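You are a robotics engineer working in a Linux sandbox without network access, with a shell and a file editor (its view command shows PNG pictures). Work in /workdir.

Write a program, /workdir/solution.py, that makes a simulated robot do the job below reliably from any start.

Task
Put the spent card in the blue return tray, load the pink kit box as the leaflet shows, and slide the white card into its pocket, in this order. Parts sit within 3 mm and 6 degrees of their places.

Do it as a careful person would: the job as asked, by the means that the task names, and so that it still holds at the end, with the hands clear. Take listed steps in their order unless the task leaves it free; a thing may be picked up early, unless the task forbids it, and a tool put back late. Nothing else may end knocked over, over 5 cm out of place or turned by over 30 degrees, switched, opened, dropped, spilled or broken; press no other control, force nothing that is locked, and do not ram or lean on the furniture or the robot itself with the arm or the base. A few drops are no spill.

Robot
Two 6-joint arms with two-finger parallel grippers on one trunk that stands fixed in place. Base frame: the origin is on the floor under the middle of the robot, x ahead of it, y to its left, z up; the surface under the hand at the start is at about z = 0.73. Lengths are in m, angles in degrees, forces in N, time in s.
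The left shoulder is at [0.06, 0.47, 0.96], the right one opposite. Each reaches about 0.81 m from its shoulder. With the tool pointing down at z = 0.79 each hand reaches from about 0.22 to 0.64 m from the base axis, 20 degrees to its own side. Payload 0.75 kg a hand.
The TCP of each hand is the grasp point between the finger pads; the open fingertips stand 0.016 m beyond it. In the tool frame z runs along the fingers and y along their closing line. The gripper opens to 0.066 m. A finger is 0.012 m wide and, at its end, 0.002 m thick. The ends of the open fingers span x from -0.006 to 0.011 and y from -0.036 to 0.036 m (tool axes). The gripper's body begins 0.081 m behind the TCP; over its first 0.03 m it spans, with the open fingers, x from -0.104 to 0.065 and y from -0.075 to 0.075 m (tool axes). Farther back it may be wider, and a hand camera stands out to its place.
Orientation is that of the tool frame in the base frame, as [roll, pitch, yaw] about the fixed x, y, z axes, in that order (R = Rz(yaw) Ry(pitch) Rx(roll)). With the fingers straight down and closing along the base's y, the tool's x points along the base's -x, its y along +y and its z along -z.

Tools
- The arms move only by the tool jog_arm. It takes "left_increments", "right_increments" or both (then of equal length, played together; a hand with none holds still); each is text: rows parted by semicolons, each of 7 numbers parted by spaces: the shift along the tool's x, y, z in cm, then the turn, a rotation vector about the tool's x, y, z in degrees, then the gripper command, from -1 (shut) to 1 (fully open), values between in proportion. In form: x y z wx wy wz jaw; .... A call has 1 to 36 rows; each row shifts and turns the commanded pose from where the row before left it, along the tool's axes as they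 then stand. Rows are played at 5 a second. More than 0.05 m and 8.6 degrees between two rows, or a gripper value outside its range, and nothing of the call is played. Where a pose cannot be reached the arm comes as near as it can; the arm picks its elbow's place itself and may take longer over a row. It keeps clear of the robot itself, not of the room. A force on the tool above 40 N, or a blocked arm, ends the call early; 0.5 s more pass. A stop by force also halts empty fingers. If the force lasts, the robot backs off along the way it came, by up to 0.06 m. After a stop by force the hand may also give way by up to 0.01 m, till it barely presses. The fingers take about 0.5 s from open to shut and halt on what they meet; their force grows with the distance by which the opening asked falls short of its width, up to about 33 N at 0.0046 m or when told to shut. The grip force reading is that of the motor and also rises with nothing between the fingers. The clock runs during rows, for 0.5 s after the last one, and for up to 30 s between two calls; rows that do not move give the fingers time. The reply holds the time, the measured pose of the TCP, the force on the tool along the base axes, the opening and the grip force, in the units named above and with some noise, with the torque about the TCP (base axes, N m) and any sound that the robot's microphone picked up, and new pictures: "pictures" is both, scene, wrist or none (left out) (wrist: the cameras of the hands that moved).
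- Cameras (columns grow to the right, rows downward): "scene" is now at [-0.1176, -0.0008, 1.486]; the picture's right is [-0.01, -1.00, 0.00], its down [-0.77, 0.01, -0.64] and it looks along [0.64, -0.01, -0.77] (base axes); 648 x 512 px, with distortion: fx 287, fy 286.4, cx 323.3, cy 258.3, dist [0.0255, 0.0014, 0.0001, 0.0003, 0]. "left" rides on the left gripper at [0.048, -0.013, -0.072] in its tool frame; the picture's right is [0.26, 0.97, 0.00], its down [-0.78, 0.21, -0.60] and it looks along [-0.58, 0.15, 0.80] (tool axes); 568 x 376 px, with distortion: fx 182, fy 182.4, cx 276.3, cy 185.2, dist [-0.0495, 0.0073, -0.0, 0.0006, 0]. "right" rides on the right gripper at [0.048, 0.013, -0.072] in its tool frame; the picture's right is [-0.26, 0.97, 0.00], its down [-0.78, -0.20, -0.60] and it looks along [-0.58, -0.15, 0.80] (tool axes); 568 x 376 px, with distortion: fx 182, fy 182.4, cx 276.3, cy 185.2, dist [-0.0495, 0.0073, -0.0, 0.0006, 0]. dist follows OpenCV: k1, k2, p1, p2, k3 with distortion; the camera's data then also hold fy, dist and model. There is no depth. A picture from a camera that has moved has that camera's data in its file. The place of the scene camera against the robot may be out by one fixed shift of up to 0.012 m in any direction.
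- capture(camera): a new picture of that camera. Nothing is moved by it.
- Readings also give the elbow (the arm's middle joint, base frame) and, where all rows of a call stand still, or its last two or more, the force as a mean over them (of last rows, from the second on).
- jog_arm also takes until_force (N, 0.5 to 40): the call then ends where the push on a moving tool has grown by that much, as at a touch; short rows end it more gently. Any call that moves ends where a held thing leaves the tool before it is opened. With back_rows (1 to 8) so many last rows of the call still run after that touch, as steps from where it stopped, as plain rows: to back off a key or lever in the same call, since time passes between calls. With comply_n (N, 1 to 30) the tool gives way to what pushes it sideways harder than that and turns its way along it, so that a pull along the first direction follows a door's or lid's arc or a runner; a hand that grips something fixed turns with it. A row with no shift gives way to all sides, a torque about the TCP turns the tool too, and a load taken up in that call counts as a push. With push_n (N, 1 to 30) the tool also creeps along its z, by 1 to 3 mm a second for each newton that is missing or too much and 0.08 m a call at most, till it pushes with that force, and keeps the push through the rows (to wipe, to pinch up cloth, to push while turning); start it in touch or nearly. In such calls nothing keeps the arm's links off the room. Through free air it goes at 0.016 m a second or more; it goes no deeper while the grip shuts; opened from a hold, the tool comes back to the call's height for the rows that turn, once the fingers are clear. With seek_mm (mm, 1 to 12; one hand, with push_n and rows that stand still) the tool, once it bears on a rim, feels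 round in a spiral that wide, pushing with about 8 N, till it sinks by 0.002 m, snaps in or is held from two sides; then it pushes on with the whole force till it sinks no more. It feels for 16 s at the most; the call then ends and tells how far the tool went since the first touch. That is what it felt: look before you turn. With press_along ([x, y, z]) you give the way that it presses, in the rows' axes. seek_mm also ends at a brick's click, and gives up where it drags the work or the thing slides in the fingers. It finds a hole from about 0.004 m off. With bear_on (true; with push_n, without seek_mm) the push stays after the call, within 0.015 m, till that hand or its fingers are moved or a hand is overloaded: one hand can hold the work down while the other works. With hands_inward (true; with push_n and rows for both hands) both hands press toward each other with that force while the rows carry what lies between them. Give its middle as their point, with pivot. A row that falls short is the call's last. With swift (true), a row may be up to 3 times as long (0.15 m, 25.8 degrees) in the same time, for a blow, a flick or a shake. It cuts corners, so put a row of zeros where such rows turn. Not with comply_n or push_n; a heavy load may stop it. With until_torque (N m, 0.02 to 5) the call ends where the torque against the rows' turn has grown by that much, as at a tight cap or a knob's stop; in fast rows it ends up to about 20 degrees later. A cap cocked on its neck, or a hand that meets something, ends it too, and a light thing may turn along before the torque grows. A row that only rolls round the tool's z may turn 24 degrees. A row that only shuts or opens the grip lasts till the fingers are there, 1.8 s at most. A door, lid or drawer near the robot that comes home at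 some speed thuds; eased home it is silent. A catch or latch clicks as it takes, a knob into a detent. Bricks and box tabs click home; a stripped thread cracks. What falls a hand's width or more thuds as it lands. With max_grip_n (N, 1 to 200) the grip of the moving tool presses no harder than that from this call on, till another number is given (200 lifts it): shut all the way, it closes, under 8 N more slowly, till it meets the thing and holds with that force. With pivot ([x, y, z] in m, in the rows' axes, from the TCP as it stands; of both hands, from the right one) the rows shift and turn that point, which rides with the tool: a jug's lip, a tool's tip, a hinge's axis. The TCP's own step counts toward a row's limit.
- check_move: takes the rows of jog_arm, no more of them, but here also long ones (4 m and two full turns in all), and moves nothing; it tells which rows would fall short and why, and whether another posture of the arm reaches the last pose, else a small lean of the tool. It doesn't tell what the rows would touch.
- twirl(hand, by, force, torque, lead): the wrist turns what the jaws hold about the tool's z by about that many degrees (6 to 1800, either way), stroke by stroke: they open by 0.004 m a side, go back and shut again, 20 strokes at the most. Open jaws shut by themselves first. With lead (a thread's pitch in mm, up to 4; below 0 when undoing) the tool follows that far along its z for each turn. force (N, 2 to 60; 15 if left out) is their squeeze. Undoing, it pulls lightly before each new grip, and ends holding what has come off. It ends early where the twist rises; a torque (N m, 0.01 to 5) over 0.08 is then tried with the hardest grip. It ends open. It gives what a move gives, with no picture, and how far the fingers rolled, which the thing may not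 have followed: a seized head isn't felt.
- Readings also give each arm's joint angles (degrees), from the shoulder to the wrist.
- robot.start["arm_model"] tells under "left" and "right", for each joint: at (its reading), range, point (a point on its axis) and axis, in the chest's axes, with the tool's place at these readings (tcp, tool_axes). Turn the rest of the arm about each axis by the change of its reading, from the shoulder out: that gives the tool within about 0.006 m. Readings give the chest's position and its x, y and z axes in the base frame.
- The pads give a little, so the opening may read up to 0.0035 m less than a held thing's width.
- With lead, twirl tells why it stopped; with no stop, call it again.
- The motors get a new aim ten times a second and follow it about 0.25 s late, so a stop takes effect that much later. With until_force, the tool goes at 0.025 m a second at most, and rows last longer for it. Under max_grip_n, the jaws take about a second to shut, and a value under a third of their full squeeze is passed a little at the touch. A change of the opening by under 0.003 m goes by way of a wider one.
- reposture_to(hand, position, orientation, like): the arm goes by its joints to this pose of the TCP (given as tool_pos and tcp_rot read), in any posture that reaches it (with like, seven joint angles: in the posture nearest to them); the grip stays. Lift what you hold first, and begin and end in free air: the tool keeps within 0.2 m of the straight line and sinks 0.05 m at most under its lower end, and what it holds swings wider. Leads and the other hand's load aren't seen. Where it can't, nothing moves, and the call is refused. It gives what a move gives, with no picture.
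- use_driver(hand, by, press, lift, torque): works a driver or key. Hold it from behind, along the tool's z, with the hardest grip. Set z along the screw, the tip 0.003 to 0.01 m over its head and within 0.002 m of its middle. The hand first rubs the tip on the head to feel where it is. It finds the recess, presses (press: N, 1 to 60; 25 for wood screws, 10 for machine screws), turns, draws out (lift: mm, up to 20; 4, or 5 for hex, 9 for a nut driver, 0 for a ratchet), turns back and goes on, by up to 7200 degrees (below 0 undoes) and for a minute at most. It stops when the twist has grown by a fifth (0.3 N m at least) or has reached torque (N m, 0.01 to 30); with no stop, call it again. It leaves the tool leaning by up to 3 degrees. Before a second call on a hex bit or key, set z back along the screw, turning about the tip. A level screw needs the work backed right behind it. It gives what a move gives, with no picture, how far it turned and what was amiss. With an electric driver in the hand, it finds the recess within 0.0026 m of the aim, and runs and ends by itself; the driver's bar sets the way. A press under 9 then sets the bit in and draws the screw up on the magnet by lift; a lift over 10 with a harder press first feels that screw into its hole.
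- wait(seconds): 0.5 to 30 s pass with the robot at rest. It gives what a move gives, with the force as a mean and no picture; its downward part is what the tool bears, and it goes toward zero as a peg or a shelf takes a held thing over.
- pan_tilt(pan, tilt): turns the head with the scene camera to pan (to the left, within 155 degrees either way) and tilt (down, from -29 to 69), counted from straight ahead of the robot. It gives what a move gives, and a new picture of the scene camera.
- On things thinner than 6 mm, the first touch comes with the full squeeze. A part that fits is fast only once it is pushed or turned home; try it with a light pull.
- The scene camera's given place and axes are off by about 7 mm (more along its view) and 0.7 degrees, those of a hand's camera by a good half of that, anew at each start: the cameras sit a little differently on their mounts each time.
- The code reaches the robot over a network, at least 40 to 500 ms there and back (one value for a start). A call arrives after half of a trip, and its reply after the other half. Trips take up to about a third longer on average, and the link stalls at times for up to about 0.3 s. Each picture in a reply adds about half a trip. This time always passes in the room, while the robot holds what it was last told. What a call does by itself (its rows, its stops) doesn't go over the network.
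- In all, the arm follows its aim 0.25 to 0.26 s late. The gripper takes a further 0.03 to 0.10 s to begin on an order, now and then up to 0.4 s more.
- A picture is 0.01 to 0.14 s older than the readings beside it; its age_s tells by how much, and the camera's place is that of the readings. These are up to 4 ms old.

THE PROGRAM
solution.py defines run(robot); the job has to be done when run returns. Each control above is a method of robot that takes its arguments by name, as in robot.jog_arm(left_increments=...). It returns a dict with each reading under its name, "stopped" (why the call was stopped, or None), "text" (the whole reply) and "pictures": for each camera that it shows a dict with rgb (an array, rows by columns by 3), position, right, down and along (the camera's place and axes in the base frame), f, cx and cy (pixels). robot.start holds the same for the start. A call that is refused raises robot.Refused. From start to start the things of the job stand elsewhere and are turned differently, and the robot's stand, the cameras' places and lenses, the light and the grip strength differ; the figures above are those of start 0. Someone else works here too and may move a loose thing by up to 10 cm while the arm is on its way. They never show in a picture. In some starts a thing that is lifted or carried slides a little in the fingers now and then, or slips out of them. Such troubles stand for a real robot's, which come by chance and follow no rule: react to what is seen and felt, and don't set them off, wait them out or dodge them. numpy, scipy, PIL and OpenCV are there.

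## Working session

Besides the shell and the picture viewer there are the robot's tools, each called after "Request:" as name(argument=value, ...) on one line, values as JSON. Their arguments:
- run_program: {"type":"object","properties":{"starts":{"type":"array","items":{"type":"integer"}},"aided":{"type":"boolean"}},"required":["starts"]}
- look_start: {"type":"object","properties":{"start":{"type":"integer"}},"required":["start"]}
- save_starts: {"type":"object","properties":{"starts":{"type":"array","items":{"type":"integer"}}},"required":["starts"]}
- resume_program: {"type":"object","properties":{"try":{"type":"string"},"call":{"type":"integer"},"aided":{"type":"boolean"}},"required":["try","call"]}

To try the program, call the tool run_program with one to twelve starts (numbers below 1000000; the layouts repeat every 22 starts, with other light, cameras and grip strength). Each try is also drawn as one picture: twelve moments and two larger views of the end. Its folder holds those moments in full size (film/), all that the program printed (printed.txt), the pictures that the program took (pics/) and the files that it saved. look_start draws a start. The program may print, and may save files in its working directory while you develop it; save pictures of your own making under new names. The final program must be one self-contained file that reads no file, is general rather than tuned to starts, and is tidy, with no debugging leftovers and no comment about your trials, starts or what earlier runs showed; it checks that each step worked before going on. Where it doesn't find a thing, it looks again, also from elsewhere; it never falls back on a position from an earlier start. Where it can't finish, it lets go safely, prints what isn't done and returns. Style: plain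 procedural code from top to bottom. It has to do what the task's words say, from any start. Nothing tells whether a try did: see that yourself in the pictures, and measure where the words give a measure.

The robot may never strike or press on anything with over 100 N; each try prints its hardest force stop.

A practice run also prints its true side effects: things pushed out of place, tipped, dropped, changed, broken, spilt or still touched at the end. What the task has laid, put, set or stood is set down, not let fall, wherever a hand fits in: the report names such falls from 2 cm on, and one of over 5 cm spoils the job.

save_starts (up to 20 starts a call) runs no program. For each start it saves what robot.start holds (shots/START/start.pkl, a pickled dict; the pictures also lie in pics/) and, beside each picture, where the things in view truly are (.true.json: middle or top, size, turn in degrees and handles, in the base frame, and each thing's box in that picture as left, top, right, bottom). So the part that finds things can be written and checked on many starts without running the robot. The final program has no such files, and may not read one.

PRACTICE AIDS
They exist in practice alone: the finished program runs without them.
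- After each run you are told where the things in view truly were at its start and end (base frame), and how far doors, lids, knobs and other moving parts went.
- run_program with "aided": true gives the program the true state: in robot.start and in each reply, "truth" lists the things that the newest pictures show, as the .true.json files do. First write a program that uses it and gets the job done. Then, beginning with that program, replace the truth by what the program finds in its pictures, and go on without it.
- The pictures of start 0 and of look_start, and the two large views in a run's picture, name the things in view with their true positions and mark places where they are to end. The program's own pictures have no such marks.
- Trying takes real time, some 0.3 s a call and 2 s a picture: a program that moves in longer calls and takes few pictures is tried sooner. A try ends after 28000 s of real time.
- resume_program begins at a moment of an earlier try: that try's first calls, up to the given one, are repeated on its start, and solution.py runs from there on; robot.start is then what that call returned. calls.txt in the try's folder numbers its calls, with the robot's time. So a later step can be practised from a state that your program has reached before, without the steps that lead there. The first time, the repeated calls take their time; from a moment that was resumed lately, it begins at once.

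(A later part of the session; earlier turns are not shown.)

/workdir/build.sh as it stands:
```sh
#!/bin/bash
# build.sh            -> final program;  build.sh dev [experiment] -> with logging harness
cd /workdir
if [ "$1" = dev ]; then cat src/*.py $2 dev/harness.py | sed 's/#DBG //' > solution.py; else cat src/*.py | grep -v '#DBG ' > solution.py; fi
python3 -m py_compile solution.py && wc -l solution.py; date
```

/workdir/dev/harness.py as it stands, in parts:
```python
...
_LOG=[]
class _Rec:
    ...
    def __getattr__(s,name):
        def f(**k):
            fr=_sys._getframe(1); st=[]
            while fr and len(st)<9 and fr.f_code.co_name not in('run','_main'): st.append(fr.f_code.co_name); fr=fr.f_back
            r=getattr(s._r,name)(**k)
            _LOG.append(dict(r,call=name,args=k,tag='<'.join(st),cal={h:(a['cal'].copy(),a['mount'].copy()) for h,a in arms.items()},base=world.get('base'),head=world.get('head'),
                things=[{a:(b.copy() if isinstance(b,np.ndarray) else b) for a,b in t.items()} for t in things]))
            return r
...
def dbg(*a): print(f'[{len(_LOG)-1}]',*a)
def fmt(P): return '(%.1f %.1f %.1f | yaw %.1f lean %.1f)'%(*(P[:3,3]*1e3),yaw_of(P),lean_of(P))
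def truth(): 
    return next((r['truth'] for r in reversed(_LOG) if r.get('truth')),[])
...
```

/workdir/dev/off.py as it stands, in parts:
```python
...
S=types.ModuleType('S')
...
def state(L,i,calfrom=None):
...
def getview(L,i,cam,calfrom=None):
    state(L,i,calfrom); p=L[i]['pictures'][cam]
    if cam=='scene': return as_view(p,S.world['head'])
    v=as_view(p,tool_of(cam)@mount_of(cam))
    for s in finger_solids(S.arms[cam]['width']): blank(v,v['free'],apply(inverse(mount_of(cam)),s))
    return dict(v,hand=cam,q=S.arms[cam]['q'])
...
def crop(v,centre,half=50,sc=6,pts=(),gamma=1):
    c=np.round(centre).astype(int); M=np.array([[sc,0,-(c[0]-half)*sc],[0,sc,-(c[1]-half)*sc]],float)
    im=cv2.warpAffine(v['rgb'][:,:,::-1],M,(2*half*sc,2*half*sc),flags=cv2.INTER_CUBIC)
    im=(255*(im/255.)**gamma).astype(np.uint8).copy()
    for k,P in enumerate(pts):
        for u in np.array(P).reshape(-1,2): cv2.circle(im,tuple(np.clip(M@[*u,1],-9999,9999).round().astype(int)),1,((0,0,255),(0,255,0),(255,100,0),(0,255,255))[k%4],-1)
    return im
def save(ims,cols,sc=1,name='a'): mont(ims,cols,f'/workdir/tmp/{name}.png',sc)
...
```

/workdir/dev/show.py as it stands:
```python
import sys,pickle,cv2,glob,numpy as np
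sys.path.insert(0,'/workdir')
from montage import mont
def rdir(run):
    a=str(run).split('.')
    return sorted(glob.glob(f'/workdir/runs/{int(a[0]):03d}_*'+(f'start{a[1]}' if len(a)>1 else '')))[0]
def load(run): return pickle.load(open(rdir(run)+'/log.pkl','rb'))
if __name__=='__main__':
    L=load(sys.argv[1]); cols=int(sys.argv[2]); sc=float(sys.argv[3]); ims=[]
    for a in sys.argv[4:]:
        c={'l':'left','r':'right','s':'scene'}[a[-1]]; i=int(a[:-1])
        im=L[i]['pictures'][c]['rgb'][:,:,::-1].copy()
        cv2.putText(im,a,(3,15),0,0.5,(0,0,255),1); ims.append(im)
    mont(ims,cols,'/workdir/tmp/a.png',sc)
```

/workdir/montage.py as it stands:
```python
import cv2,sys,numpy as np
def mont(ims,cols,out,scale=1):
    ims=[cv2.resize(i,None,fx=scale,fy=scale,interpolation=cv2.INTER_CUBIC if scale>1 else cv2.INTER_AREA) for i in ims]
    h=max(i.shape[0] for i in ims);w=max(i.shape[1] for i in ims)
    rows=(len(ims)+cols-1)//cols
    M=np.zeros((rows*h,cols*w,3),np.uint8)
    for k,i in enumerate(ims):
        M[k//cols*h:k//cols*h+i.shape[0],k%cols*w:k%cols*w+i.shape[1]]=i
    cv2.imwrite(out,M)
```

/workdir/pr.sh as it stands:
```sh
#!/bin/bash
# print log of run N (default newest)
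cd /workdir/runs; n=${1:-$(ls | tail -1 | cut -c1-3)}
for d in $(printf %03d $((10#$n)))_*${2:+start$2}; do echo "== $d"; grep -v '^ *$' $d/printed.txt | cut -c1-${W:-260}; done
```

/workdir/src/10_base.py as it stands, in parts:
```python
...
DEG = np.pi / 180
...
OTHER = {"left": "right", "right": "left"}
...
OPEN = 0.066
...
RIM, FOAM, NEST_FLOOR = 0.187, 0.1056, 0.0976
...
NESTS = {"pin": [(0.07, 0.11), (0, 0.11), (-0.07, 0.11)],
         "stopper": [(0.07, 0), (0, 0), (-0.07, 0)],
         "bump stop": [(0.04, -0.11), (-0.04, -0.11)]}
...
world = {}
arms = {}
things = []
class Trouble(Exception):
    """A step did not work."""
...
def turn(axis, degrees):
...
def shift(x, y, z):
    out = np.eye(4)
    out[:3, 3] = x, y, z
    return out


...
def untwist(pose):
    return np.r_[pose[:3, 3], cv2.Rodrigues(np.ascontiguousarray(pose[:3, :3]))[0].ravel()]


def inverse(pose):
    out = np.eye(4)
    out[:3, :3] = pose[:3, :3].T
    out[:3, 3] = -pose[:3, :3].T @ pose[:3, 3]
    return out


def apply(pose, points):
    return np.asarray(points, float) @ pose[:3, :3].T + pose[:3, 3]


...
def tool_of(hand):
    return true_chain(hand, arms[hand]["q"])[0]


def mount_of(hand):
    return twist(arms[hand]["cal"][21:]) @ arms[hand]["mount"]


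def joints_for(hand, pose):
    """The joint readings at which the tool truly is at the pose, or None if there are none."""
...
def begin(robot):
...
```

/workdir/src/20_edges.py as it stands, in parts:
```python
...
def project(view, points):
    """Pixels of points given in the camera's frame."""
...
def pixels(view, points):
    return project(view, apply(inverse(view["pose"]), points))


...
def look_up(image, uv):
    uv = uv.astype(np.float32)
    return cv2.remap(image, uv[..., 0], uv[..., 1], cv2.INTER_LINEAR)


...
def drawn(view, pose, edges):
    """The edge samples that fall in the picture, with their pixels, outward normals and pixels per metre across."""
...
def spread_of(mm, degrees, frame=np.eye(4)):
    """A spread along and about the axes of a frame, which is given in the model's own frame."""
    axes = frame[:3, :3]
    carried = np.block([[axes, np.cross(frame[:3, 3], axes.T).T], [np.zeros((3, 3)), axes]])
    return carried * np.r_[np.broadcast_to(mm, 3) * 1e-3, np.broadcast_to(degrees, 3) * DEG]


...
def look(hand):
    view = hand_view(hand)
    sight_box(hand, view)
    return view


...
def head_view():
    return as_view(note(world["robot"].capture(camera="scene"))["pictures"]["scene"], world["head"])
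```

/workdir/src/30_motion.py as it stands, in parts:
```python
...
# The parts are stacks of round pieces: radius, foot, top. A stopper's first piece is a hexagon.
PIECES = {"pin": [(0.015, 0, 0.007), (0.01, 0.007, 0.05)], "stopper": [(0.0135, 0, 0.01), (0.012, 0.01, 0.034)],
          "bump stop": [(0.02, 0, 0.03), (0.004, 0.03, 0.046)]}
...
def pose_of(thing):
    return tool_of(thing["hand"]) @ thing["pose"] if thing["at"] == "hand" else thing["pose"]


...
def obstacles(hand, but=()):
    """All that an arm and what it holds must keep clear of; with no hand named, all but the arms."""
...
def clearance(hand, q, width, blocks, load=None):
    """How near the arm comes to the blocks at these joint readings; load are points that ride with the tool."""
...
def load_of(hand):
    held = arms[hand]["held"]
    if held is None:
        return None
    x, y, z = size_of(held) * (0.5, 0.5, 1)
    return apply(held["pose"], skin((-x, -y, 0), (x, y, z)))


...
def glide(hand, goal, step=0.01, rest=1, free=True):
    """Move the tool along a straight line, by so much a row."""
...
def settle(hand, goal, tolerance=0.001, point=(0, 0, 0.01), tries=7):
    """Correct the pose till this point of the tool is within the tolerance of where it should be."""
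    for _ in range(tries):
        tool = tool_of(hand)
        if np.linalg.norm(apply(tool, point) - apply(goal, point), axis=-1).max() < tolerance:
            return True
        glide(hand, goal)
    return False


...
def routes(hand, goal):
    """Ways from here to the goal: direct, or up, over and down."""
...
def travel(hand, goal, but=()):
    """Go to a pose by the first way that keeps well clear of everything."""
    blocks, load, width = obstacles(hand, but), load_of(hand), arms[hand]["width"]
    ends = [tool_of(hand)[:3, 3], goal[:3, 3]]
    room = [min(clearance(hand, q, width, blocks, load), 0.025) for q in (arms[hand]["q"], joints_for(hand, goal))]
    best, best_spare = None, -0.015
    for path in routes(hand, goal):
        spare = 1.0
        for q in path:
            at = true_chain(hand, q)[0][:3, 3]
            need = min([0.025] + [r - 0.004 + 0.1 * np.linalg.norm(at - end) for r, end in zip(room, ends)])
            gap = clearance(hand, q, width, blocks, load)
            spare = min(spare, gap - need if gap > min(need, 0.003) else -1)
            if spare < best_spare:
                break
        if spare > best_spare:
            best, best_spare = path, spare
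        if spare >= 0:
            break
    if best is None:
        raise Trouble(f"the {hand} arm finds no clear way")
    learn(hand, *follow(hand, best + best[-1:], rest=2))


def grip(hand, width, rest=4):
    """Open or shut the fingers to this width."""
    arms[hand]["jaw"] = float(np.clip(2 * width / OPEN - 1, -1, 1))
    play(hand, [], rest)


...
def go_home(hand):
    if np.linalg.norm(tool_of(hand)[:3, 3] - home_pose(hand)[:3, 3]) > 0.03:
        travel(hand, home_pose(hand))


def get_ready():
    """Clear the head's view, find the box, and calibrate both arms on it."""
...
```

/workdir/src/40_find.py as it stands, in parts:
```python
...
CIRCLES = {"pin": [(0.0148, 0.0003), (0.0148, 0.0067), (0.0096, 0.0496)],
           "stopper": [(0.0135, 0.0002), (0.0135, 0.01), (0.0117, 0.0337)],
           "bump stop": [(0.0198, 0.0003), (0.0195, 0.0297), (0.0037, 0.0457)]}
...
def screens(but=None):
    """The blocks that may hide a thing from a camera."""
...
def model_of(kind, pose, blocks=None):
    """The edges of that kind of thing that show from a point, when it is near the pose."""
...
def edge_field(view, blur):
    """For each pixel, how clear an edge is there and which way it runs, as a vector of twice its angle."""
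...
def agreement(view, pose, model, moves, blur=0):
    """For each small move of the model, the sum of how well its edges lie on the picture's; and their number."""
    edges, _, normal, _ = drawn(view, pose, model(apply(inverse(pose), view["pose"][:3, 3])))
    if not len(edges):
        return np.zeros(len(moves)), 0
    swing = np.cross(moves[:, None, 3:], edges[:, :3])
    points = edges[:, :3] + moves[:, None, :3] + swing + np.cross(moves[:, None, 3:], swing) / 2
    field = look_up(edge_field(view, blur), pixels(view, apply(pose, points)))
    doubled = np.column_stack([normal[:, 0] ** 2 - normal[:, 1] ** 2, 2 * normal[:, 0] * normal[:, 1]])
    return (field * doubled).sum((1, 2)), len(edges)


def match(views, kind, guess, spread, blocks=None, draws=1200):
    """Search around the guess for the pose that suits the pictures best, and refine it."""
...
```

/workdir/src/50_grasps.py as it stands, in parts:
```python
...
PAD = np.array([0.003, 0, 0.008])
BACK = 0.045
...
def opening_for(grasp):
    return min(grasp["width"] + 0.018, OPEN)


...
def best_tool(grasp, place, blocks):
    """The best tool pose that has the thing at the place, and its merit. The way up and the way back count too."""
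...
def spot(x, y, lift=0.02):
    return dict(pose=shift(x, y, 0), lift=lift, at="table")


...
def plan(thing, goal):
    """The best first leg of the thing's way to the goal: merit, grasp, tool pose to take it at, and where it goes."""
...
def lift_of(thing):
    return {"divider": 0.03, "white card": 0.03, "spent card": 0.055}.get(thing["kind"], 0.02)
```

View /workdir/tmp/a.png

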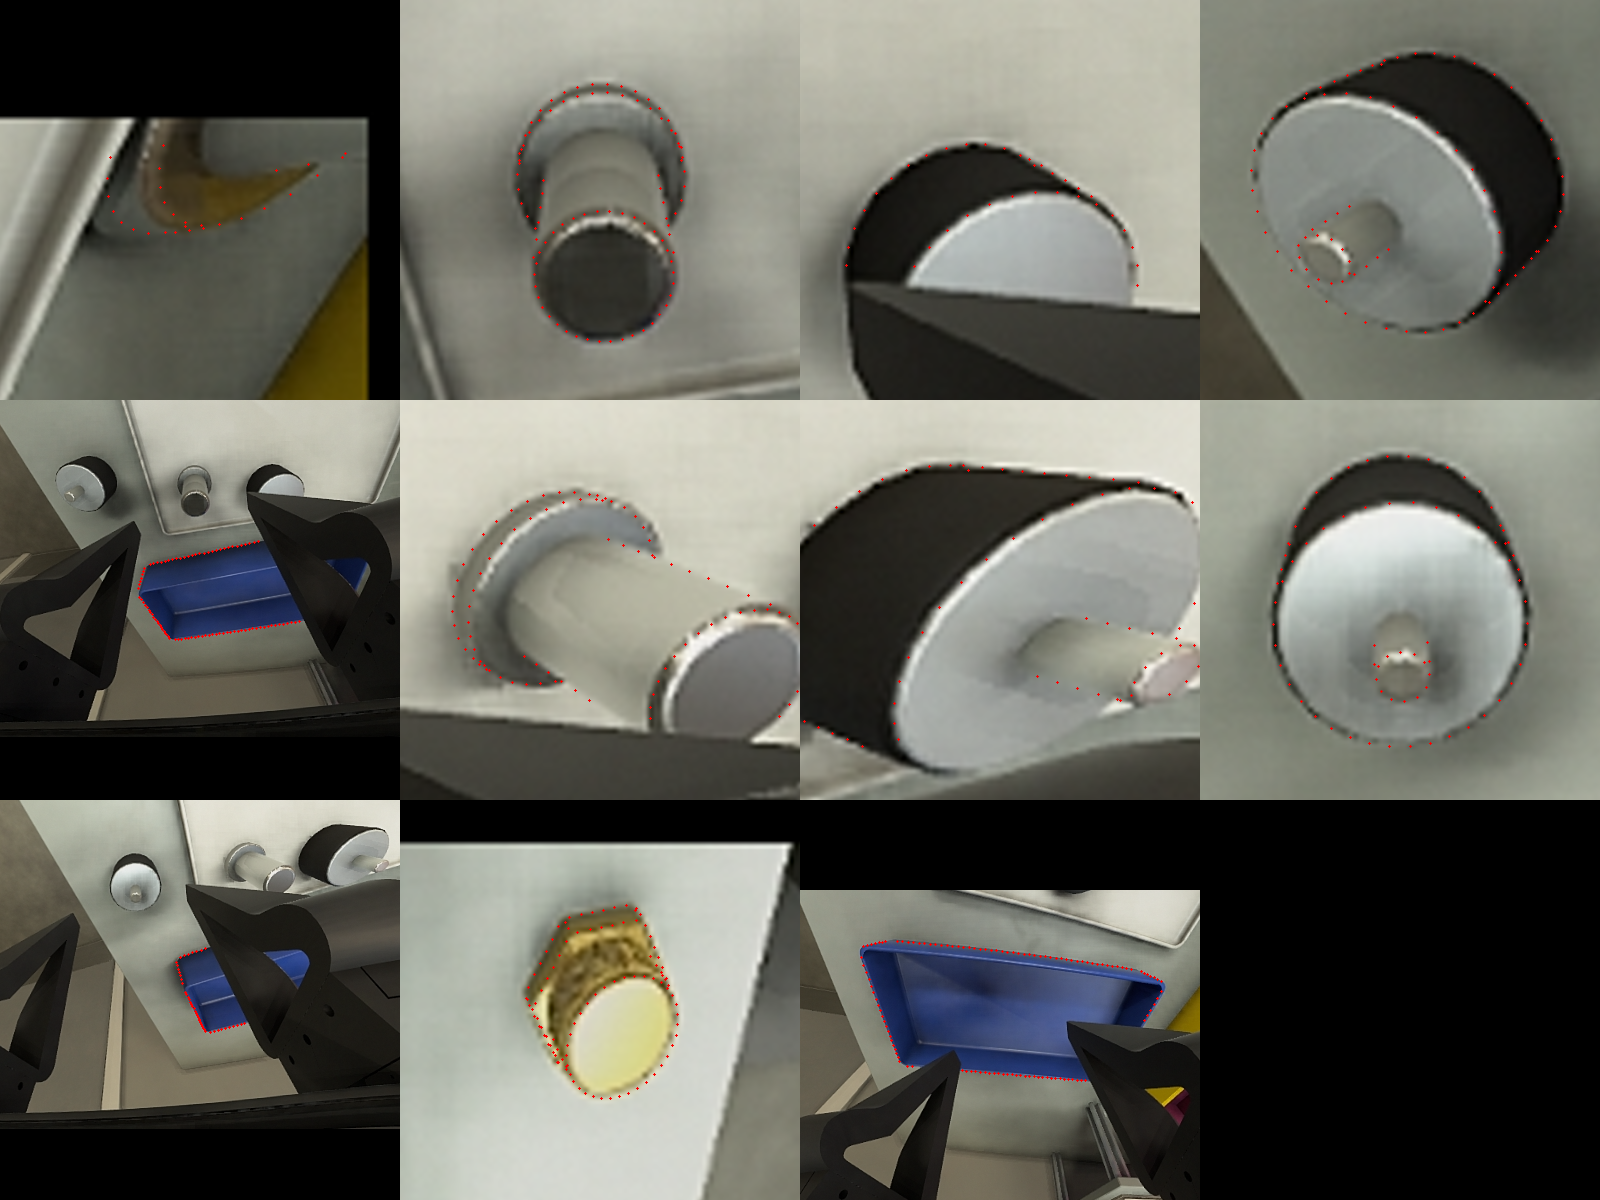

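```bash
cd /workdir && python3 - <<'E'
p='/workdir/src/40_find.py'; s=open(p).read()
s=s.replace('''    swing = np.cross(moves[:, None, 3:], edges[:, :3])
    points = edges[:, :3] + moves[:, None, :3] + swing + np.cross(moves[:, None, 3:], swing) / 2
    field = look_up(edge_field(view, blur), pixels(view, apply(pose, points)))
''','''    swing = np.cross(moves[:, None, 3:], np.eye(3))
    relative = inverse(view["pose"]) @ pose
    turns = ((np.eye(3) + swing + swing @ swing / 2) @ relative[:3, :3].T).astype(np.float32)
    points = edges[:, :3].astype(np.float32) @ turns + apply(relative, moves[:, None, :3]).astype(np.float32)
    field = look_up(edge_field(view, blur), project(view, points))
''')
open(p,'w').write(s)
p='/workdir/src/30_motion.py'; s=open(p).read()
s=s.replace('''    blocks, load, width = obstacles(hand, but), load_of(hand), arms[hand]["width"]
''','''    blocks, load = obstacles(hand, but), load_of(hand)
    width = max(arms[hand]["width"], (arms[hand]["jaw"] + 1) / 2 * OPEN)
''')
s=s.replace('''        glide(hand, goal)
    return False''','''        glide(hand, goal)
        #DBG dbg('    settle', (apply(tool_of(hand), point) - apply(goal, point)) * 1e3)
    return False''')
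open(p,'w').write(s)
E
cat > src/60_steps.py <<'E'
# ---------------------------------------------------------------- taking and putting

def resting_spread(thing, mm):
    """How far a thing at rest may be from where it is thought to be."""
    level = inverse(thing["pose"]) @ shift(*thing["pose"][:3, 3])
    if thing["kind"] in NESTS:
        return spread_of((mm, mm, 2), (0.1, 0.1, 2 + mm if thing["kind"] == "stopper" else 0.1), level)
    return spread_of((mm, mm, 1), (1.5, 0.3, 0.5 + mm / 4))


def locate(thing, views, mm):
    found = match(views, thing["kind"], thing["pose"], resting_spread(thing, mm), screens(thing))
    #DBG dbg('  locate', thing["kind"], fmt(found["pose"]), 'moved', fmt(inverse(thing["pose"]) @ found["pose"]), found["seen"], '%.2f %.2f' % (found["share"], found["clear"]), world['res'])
    if found["clear"] > 0.4:
        thing["pose"] = found["pose"]
    return found["clear"] > 0.4


def check_hold(hand, slide=1.0):
    """Measure how the thing sits in the fingers."""
    thing = arms[hand]["held"]
    view = look(hand)
    tool = view["pose"] @ inverse(mount_of(hand))
    spread = spread_of((2 * slide, 0.6, 2 * slide), (1, 3 * slide, 1.5), inverse(thing["pose"]) @ shift(*PAD))
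    found = match([view], thing["kind"], tool @ thing["pose"], spread, screens(thing))
    #DBG dbg('  hold', thing["kind"], fmt(found["pose"]), 'moved', untwist(inverse(tool) @ found["pose"] @ inverse(thing["pose"])) * [1e3, 1e3, 1e3, 57, 57, 57], found["seen"], '%.2f %.2f' % (found["share"], found["clear"]), 'w %.1f' % (arms[hand]["width"] * 1e3), world['res'])
    if found["clear"] > 0.4 and thing["kind"] in NESTS:
        thing["pose"] = inverse(tool) @ found["pose"]
    return found["clear"] > 0.4


def take(thing, grasp, tool):
    hand = grasp["hand"]
    relative, views = inverse(thing["pose"]) @ tool, []
    grip(hand, opening_for(grasp), rest=0)
    travel(hand, tool @ shift(0, 0, -BACK))
    for back, mm in ((0.02, 6), (0, 2)):
        views.append(look(hand))
        if thing["at"] == "table":
            locate(thing, views, mm)
        goal = thing["pose"] @ relative @ shift(0, 0, -back)
        glide(hand, goal)
    settle(hand, goal, 0.0015)
    #DBG look(hand)
    grip(hand, 0)
    lift = lift_of(thing)
    held = inverse(tool_of(hand)) @ thing["pose"]
    held = shift(0, -apply(held, apply(inverse(grasp["pose"]), PAD) * [1, 0, 1] * (thing["kind"] not in NESTS) + [0, 0, 0.03] * np.array(thing["kind"] in NESTS))[1], 0) @ held
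    thing.update(at="hand", hand=hand, pose=held, width=grasp["width"])
    arms[hand]["held"] = thing
    check_hold(hand)
    glide(hand, shift(0, 0, lift) @ tool_of(hand), free=False)
    #DBG check_hold(hand)


def let_go(hand, at):
    thing = arms[hand]["held"]
    thing.update(pose=pose_of(thing), at=at)
    arms[hand]["held"] = None
    grip(hand, min(thing["width"] + 0.014, OPEN))
    glide(hand, tool_of(hand) @ shift(0, 0, -BACK), free=False)


def put(hand, place):
    thing = arms[hand]["held"]
    merit, tool = best_tool(thing, place, obstacles(hand))
    if tool is None:
        raise Trouble(f"the {hand} hand cannot bring the {thing['kind']} to its place")
    goal = tool @ thing["pose"]

    def over(height):
        return shift(0, 0, height) @ goal @ inverse(thing["pose"])

    travel(hand, over(place["lift"]))
    check_hold(hand)
    for _ in range(2):
        settle(hand, over(place["depth"] + 0.004), 0.001, thing["pose"][:3, 3])
        check_hold(hand, 0.5)
    settle(hand, over(place["depth"] + 0.004), 0.001, thing["pose"][:3, 3])
    for height in (place["depth"] - 0.004, 0, -0.003, -0.006):
        glide(hand, over(height), 0.003, free=False)
        #DBG dbg('  down', height, fmt(inverse(goal) @ pose_of(thing)), _LOG[-1][hand + '_contact_force'])
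    #DBG check_hold(hand)
    let_go(hand, place["at"])
    #DBG look(hand)
E
python3 - <<'E'
p='/workdir/src/50_grasps.py'; s=open(p).read()
s=s.replace('''lift=lift, at="table")''','''lift=lift, depth=0.003, at="table")''')
s=s.replace('''    return min(grasp["width"] + 0.018, OPEN)''','''    return min(grasp["width"] + 0.018, OPEN)''')
open(p,'w').write(s)
p='/workdir/dev/harness.py'; s=open(p).read()
s=s.replace('''            r=getattr(s._r,name)(**k)
''','''            t0=_time.time(); r=getattr(s._r,name)(**k); r['wall']=_time.time()-t0
''')
open(p,'w').write(s)
E
cat > dev/e5.py <<'E'
def from_truth():
    T0={}
    for t in _LOG[0]['truth']: T0.setdefault(t['name'],[]).append(t)
    B=np.array(T0['spent card'][0]['centre'])*[1,1,0]+[.152,0,.73]; world['B']=B
    names={'flanged pin':'pin','hex stopper':'stopper','bump stop':'bump stop','divider':'divider','order card':'white card','spent card':'spent card'}
    for n,k in names.items():
        for t in T0[n]:
            things.append(dict(kind=k,at='table' if k!='spent card' else 'box',pose=shift(*(np.r_[t['centre'][:2],t['foot_top_z'][0]]-B))@turn('z',t['yaw']+(90 if k in('divider','stopper') else 0))))
    t=T0['blue return tray'][0];things.append(dict(kind='tray',at='table',pose=shift(*(np.r_[t['top'][:2],.73]-B))@turn('z',t['yaw'])))
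def tell(kind):
    n={'pin':'flanged pin','stopper':'hex stopper','white card':'order card'}.get(kind,kind)
    dbg('  truth',[(np.round((np.r_[t['centre'][:2],t['foot_top_z'][0]]-world['B'])*1e3).tolist(),t['yaw'],t['tilt']) for t in truth() if t['name']==n])
def run(robot):
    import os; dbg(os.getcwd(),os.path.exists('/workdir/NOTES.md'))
    begin(robot); get_ready(); from_truth()
    for k,p in (('stopper',NESTS['stopper'][0]),('pin',NESTS['pin'][0]),('bump stop',NESTS['bump stop'][0]),('divider',(0,.055))):
        goal=dict(pose=shift(*p,FOAM-.01),lift=.022,depth=.01,at='box') if k in NESTS else dict(pose=shift(*p,.088),lift=.11,depth=FOAM-.088,at='box')
        (m,g,tool,pl),t=max(((plan(t,goal),t) for t in things if t['kind']==k and t['at']=='table'),key=lambda a:a[0][0])
        while True:
            dbg('PLAN',k,m,g['hand'],g['width'],fmt(tool),fmt(pl['pose']))
            go_home(OTHER[g['hand']])
            take(t,g,tool); tell(k); put(g['hand'],pl); tell(k)
            if pl is goal: break
            m,g,tool,pl=plan(t,goal)
    go_home('left'); go_home('right'); head_view()
E
./build.sh dev dev/e5.py
```

```text
1251 solution.py
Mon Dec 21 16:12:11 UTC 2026
```

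Request:
run_program(starts=[4], aided=true)

```text
start 4: the program ran to its end; ended at 91 s after 47 calls; force stops 0; side effects: kb plug0 is still touched; picture: runs/008_start4/film.png
truly, at the start (base frame, m): spent card middle [0.418, 0.0, 0.907], turned -90.0 degrees; blue return tray top [0.648, -0.389, 0.733], turned -85.0 degrees; divider middle [0.588, 0.435, 0.786], turned -100.0 degrees; divider middle [0.58, 0.385, 0.786], turned -100.0 degrees; flanged pin middle [0.334, -0.367, 0.755], turned -111.0 degrees; flanged pin middle [0.457, -0.239, 0.755], turned -47.0 degrees; flanged pin middle [0.513, -0.431, 0.759], turned 31.0 degrees; hex stopper middle [0.336, -0.106, 0.747], turned -149.0 degrees; hex stopper middle [0.336, -0.175, 0.747], turned 85.0 degrees; hex stopper middle [0.373, -0.243, 0.747], turned -23.0 degrees; bump stop middle [0.528, -0.365, 0.757], turned -79.0 degrees; bump stop middle [0.494, -0.52, 0.753], turned -121.0 degrees; order card middle [0.571, 0.335, 0.775], turned -10.0 degrees; kit box middle [0.564, 0.0, 0.844], turned -90.0 degrees; picking tray middle [0.47, -0.365, 0.735], turned -90.0 degrees; return tray middle [0.648, -0.389, 0.752], turned -85.0 degrees
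truly, at the end (base frame, m): spent card middle [0.418, 0.0, 0.907], turned -90.0 degrees; blue return tray top [0.648, -0.389, 0.733], turned -85.0 degrees; divider middle [0.588, 0.435, 0.786], turned -100.0 degrees; divider middle [0.58, 0.385, 0.786], turned -100.0 degrees; flanged pin middle [0.334, -0.367, 0.755], turned -111.0 degrees; flanged pin middle [0.457, -0.239, 0.755], turned -47.0 degrees; flanged pin middle [0.513, -0.431, 0.759], turned 31.0 degrees; hex stopper middle [0.335, -0.106, 0.767], turned -149.0 degrees; hex stopper middle [0.336, -0.175, 0.747], turned 85.0 degrees; bump stop middle [0.528, -0.365, 0.757], turned -79.0 degrees; bump stop middle [0.494, -0.52, 0.753], turned -121.0 degrees; order card middle [0.571, 0.335, 0.775], turned -10.0 degrees; kit box middle [0.564, 0.0, 0.844], turned -90.0 degrees; picking tray middle [0.47, -0.365, 0.735], turned -90.0 degrees; return tray middle [0.648, -0.389, 0.752], turned -85.0 degrees; slotted stand middle [0.58, 0.385, 0.745], turned -100.0 degrees
```

```bash
cd /workdir; ./pr.sh
```

```text
== 008_start4
[0] /workdir/runs/008_start4 True
[31] PLAN stopper -7.175115222974297 right 0.024 (-236.4 -102.1 32.2 | yaw 121.0 lean 127.0) (70.0 0.0 95.6 | yaw 0.0 lean 0.0)
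[33]   locate stopper (-231.7 -111.8 1.1 | yaw -59.3 lean 0.0) moved (6.1 -1.0 1.1 | yaw -0.3 lean 0.0) 114 0.74 0.60 ('nobox', 0, 0.0)
[35]   locate stopper (-232.8 -109.5 2.7 | yaw -60.1 lean 0.0) moved (-2.5 0.2 1.7 | yaw -0.8 lean 0.0) 230 0.77 0.61 ('nobox', 0, 0.0)
[37]     settle [1.85 0.25 0.08]
[38]     settle [-0.25 -1.77  1.49]
[39]     settle [0.23 1.59 1.58]
[40]     settle [ 0.21 -1.44 -0.82]
[41]     settle [-0.27 -1.44 -1.14]
[42]     settle [-0.26 -0.25  0.1 ]
[45]   hold stopper (-233.5 -109.2 2.4 | yaw -60.7 lean 1.5) moved [-0.   -0.06  0.36  0.59  1.5   0.18] 90 0.70 0.58 w 22.4 ('nobox', 0, 0.0)
[47]   hold stopper (-234.3 -106.7 22.8 | yaw -60.4 lean 4.4) moved [-0.26  0.53 -0.81  0.55  2.32 -0.89] 90 0.78 0.71 w 22.4 ('nobox', 0, 0.0)
[47]   truth [([-235.0, -106.0, 20.0], -149.0, 0), ([-234.0, -175.0, 0.0], 85.0, 0), ([-197.0, -243.0, 0.0], -23.0, 0)]
Traceback (most recent call last):
  File "solution.py", line 1248, in run
    try: _main(_Rec(robot))
         ~~~~~^^^^^^^^^^^^^
  File "solution.py", line 1221, in run
    take(t,g,tool); tell(k); put(g['hand'],pl); tell(k)
                             ~~~^^^^^^^^^^^^^^
  File "solution.py", line 1188, in put
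    travel(hand, over(place["lift"]))
    ~~~~~~^^^^^^^^^^^^^^^^^^^^^^^^^^^
  File "solution.py", line 836, in travel
    raise Trouble(f"the {hand} arm finds no clear way")
<run_path>.Trouble: the right arm finds no clear way
cpu 8.618170171 wall 112.70152950286865 calls 48 pics 23
```

```bash
cd /workdir && python3 - <<'E'
import sys,time; sys.path.insert(0,'/workdir/dev')
from off import *
L=load(8); ims=[]
for i in (33,35,43,45,47):
    v=getview(L,i,'right'); state(L,min(i+1,47)); t=[t for t in S.things if t['kind']=='stopper'][0]; P=pose_of(t) if i>43 else t['pose']
    if i in(43,): P=tool_of('right')@inverse(tool_of('right'))@P
    state(L,i); 
    if i>43: P=tool_of('right')@t['pose']
    e=drawn(v,P,model_of('stopper',P)(apply(inverse(P),v['pose'][:3,3])))[1]
    ims.append(crop(v,e.mean(0),60,5,[e]))
ims.append(L[47]['pictures']['right']['rgb'][:,:,::-1])
save(ims,3)
for i in range(35,43):
    state(L,i); print(i,S.arms['right']['q']/DEG, L[i]['t'],L[i]['wall'])
state(L,47); h='right'; t=S.arms[h]['held']
place=dict(pose=shift(.07,0,FOAM-.01),lift=.022)
m,tool=best_tool(t,place,obstacles(h)); goal=shift(0,0,.022)@tool; print(m,joints_for(h,goal)/DEG)
for path in routes(h,goal):
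    print(np.array([clearance(h,q,.0224,obstacles(h),load_of(h)) for q in path]).__mul__(1e3).round().astype(int))
E
```

```text
Traceback (most recent call last):
  File "<stdin>", line 14, in <module>
KeyError: 't'
```

View /workdir/tmp/a.png

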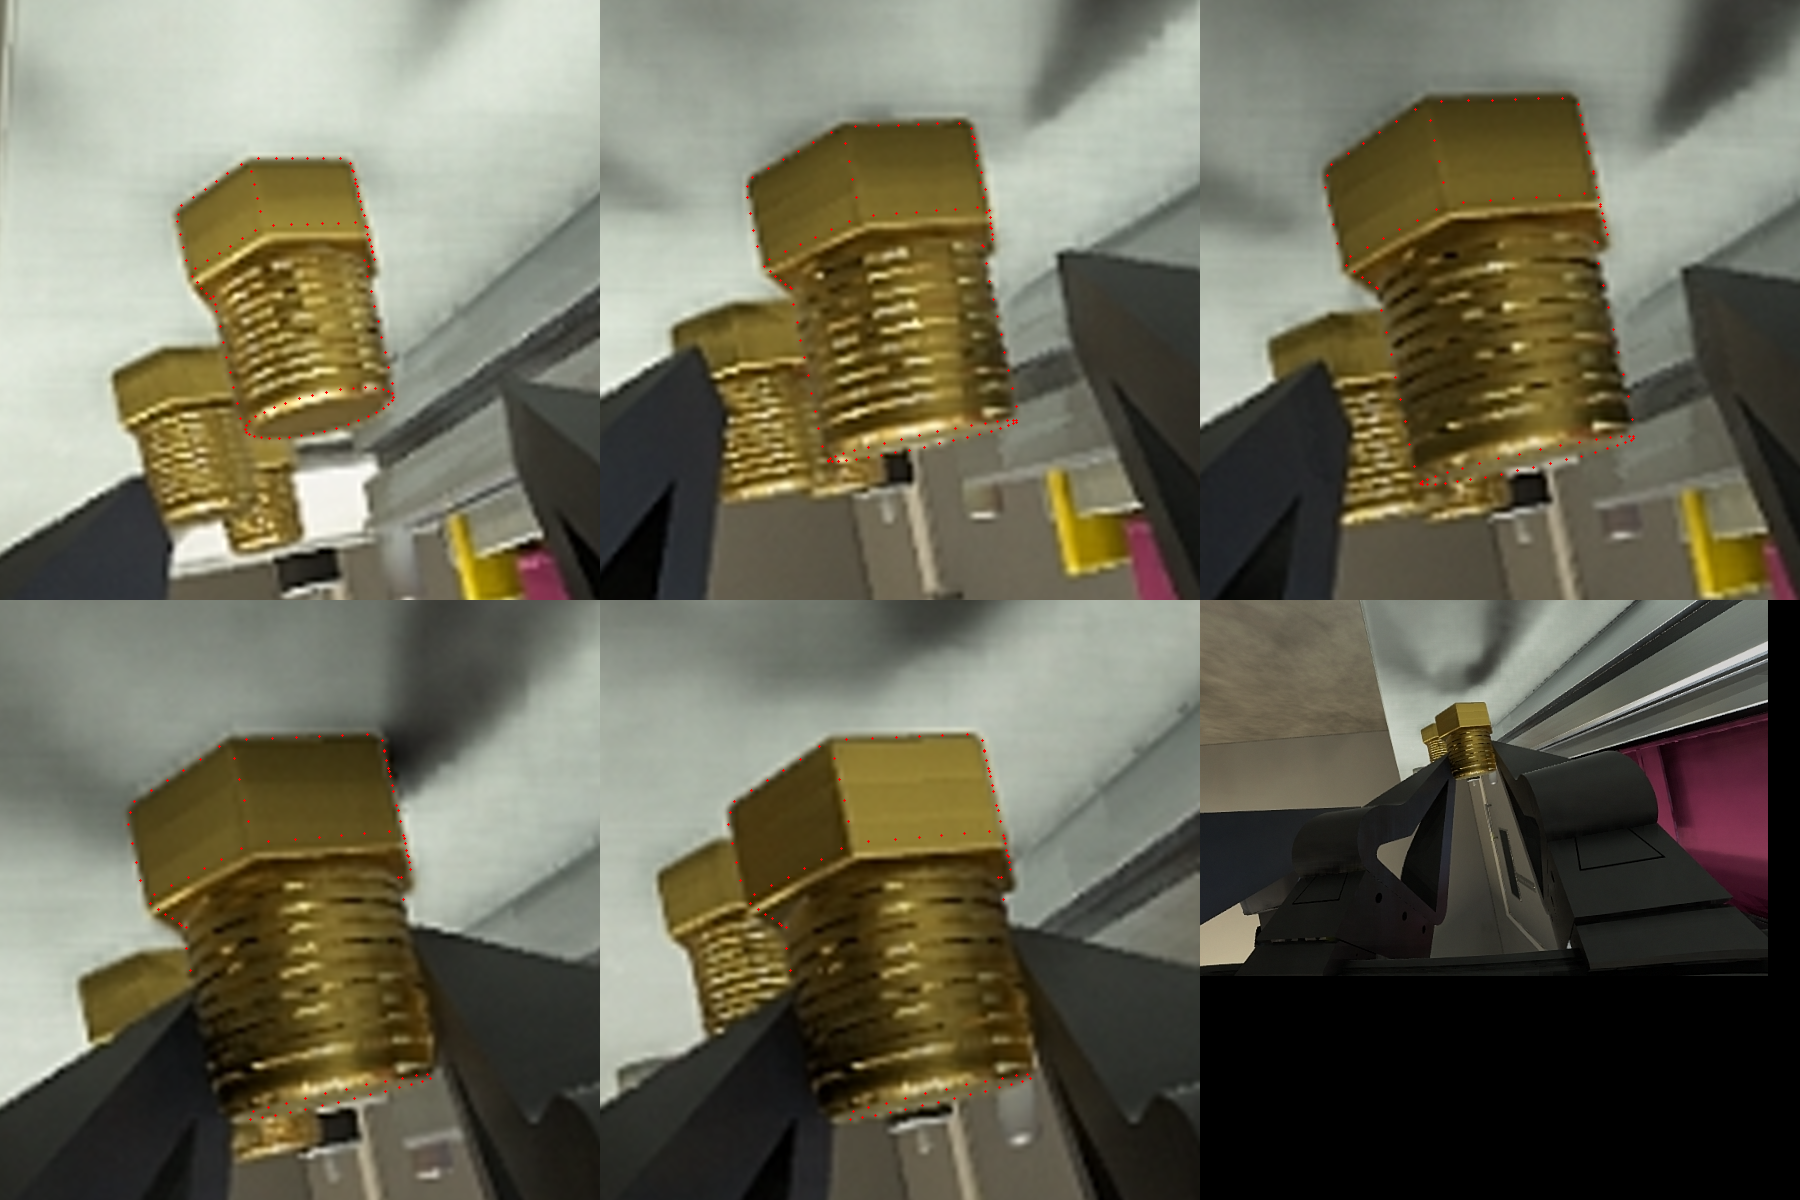

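```bash
cd /workdir && sed -i 's/"stopper": \[(0.0135, 0, 0.01), (0.012, 0.01, 0.034)\]/"stopper": [(0.0135, 0, 0.012), (0.0118, 0.012, 0.034)]/' src/30_motion.py && sed -i 's/(0.0135, 0.01), (0.0117, 0.0337)/(0.0135, 0.0118), (0.0112, 0.0335)/' src/40_find.py && python3 - <<'E'
import sys,time; sys.path.insert(0,'/workdir/dev')
from off import *
L=load(8); ims=[]
print(L[40].keys()); print(L[40]['text'])
for i in range(33,43):
    state(L,i); print(i,L[i]['call'],S.arms['right']['q']/DEG, L[i]['wall'])
print([(r['call'][0],round(r['wall'],1)) for r in L[1:]])
state(L,47); h='right'; t=S.arms[h]['held']
place=dict(pose=shift(.07,0,FOAM-.01),lift=.022)
m,tool=best_tool(t,place,obstacles(h)); goal=shift(0,0,.022)@tool; print(m,joints_for(h,goal)/DEG)
for path in routes(h,goal):
    print(np.array([clearance(h,q,.0224,obstacles(h),load_of(h)) for q in path]).__mul__(1e3).round().astype(int))
E
```

```text
dict_keys(['stopped', 'text', 't', 'left_tool_pos', 'left_tcp_rot', 'left_contact_force', 'left_moment', 'left_grip_width', 'left_finger_force', 'left_joint angles', 'left_elbow', 'right_tool_pos', 'right_tcp_rot', 'right_contact_force', 'right_moment', 'right_grip_width', 'right_finger_force', 'right_joint angles', 'right_elbow', "right joints allow a turn about the tool's z of", 'chest position', 'chest axes', 'head pan, tilt', 'truth', 'pictures', 'wall', 'call', 'args', 'tag', 'cal', 'base', 'head', 'things'])
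t: 84.2
left_tool_pos: [0.3272, 0.5063, 1.0784]
left_tcp_rot: [179.2, 2.7, -175.5]
left_contact_force: [1.3, 0.2, -0.3]
left_moment: [-0.02, -0.11, 0.01]
left_grip_width: 0.0662
left_finger_force: 0.0
left_joint angles: [-7.2, -18.7, 0.0, 105.9, -0.6, 90.1, -2.7]
left_elbow: [0.0216, 0.4641, 1.2623]
right_tool_pos: [0.3341, -0.0981, 0.7627]
right_tcp_rot: [-177.8, 53.6, 126.0]
right_contact_force: [1.6, 3.4, 2.0]
right_moment: [-0.12, 0.06, -0.1]
right_grip_width: 0.0422
right_finger_force: 0.1
right_joint angles: [69.9, 61.4, 0.0, 63.1, -40.4, 93.4, 136.8]
right_elbow: [0.16, -0.196, 1.0494]
right joints allow a turn about the tool's z of: [30.0, -310.0]
chest position: [0.0001, 0.0, 0.9601]
chest axes: [[1.0, 0.0, 0.0], [0.0, 1.0, 0.0], [0.0, 0.0, 1.0]]
head pan, tilt: [0.0, 50.1]
33 capture [ 73.21  63.4   52.93 -40.49 100.63 133.4 ] 1.8654184341430664
34 jog_arm [ 71.2   62.93  59.62 -40.19  95.6  135.6 ] 1.5582201480865479
35 capture [ 71.2   62.93  59.62 -40.19  95.6  135.6 ] 1.6747965812683105
36 jog_arm [ 69.93  61.97  62.03 -40.08  93.85 136.4 ] 1.5864717960357666
37 jog_arm [ 69.88  61.68  62.48 -40.82  93.59 136.6 ] 1.0033414363861084
38 jog_arm [ 69.88  61.52  62.64 -40.39  94.22 136.8 ] 1.6402435302734375
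39 jog_arm [ 69.88  61.46  62.19 -40.12  93.81 136.7 ] 0.9217393398284912
40 jog_arm [ 69.86  61.43  63.09 -40.41  93.37 136.8 ] 1.1286351680755615
41 jog_arm [ 69.85  61.5   62.96 -40.23  93.47 136.8 ] 0.8965070247650146
42 jog_arm [ 69.89  61.51  62.61 -40.2   93.71 136.8 ] 0.8396306037902832
[('c', 1.6), ('c', 1.6), ('j', 2.7), ('j', 4.2), ('p', 3.1), ('j', 4.4), ('c', 2.0), ('j', 2.8), ('c', 1.7), ('j', 2.7), ('c', 2.3), ('j', 2.3), ('c', 1.5), ('j', 1.9), ('c', 1.9), ('j', 3.7), ('c', 1.6), ('j', 3.3), ('j', 4.1), ('c', 2.2), ('j', 2.7), ('c', 1.6), ('j', 2.5), ('c', 1.9), ('j', 2.2), ('c', 1.5), ('j', 1.9), ('c', 2.0), ('j', 3.3), ('c', 1.5), ('j', 3.1), ('j', 6.4), ('c', 1.9), ('j', 1.6), ('c', 1.7), ('j', 1.6), ('j', 1.0), ('j', 1.6), ('j', 0.9), ('j', 1.1), ('j', 0.9), ('j', 0.8), ('c', 1.9), ('j', 1.9), ('c', 1.6), ('j', 2.1), ('c', 1.6)]
-3.5967441022231625 [ 33.82  63.39  35.77  37.09  34.82 -52.51]
[ 11   2  -6  -2  -6 -11 -16 -18 -20 -20 -23 -27 -34 -34 -42 -51 -51 -53 -52 -53 -51 -40 -28 -15  -1  -4  12]
[ 19  19  30  37  29  22  16   1   0  -5  -7  -2  -5  -8 -13 -20 -27 -33 -35 -44 -52 -53 -49 -42 -35 -26 -17  -6 -13  -1  12  12  12]
[ 27  34  27  41  51  45  31  11   1  -1  -5  -7  -8  -8  -5  -6  -6  -8 -11 -14 -20 -25 -26 -19 -10  -1 -10   1  12  23  35  34  34  29  12]
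[ 19  21  37  43  49  54  46  35  23  14   9   4  -3  -5  -8  -8  -8  -8  -8  -7  -7   0 -12  -7   0   8  17  27  38  49  43  37  12  12]
[27 34 27 40 59 60 60 60 54 44 39 35 29 20 12  5  5 -3 -6 -8 -7 -8 -8 -8 -8 -5  0  7 15 23 32 42 50 40 34 29 12]
[19 20 37 41 46 54 54 60 60 55 46 34 22 12  4  0  0 -7 -8 -2 -8  0 13 28 43 58 60 60 60 60 60 60 58 49 47 36 12 12]
```

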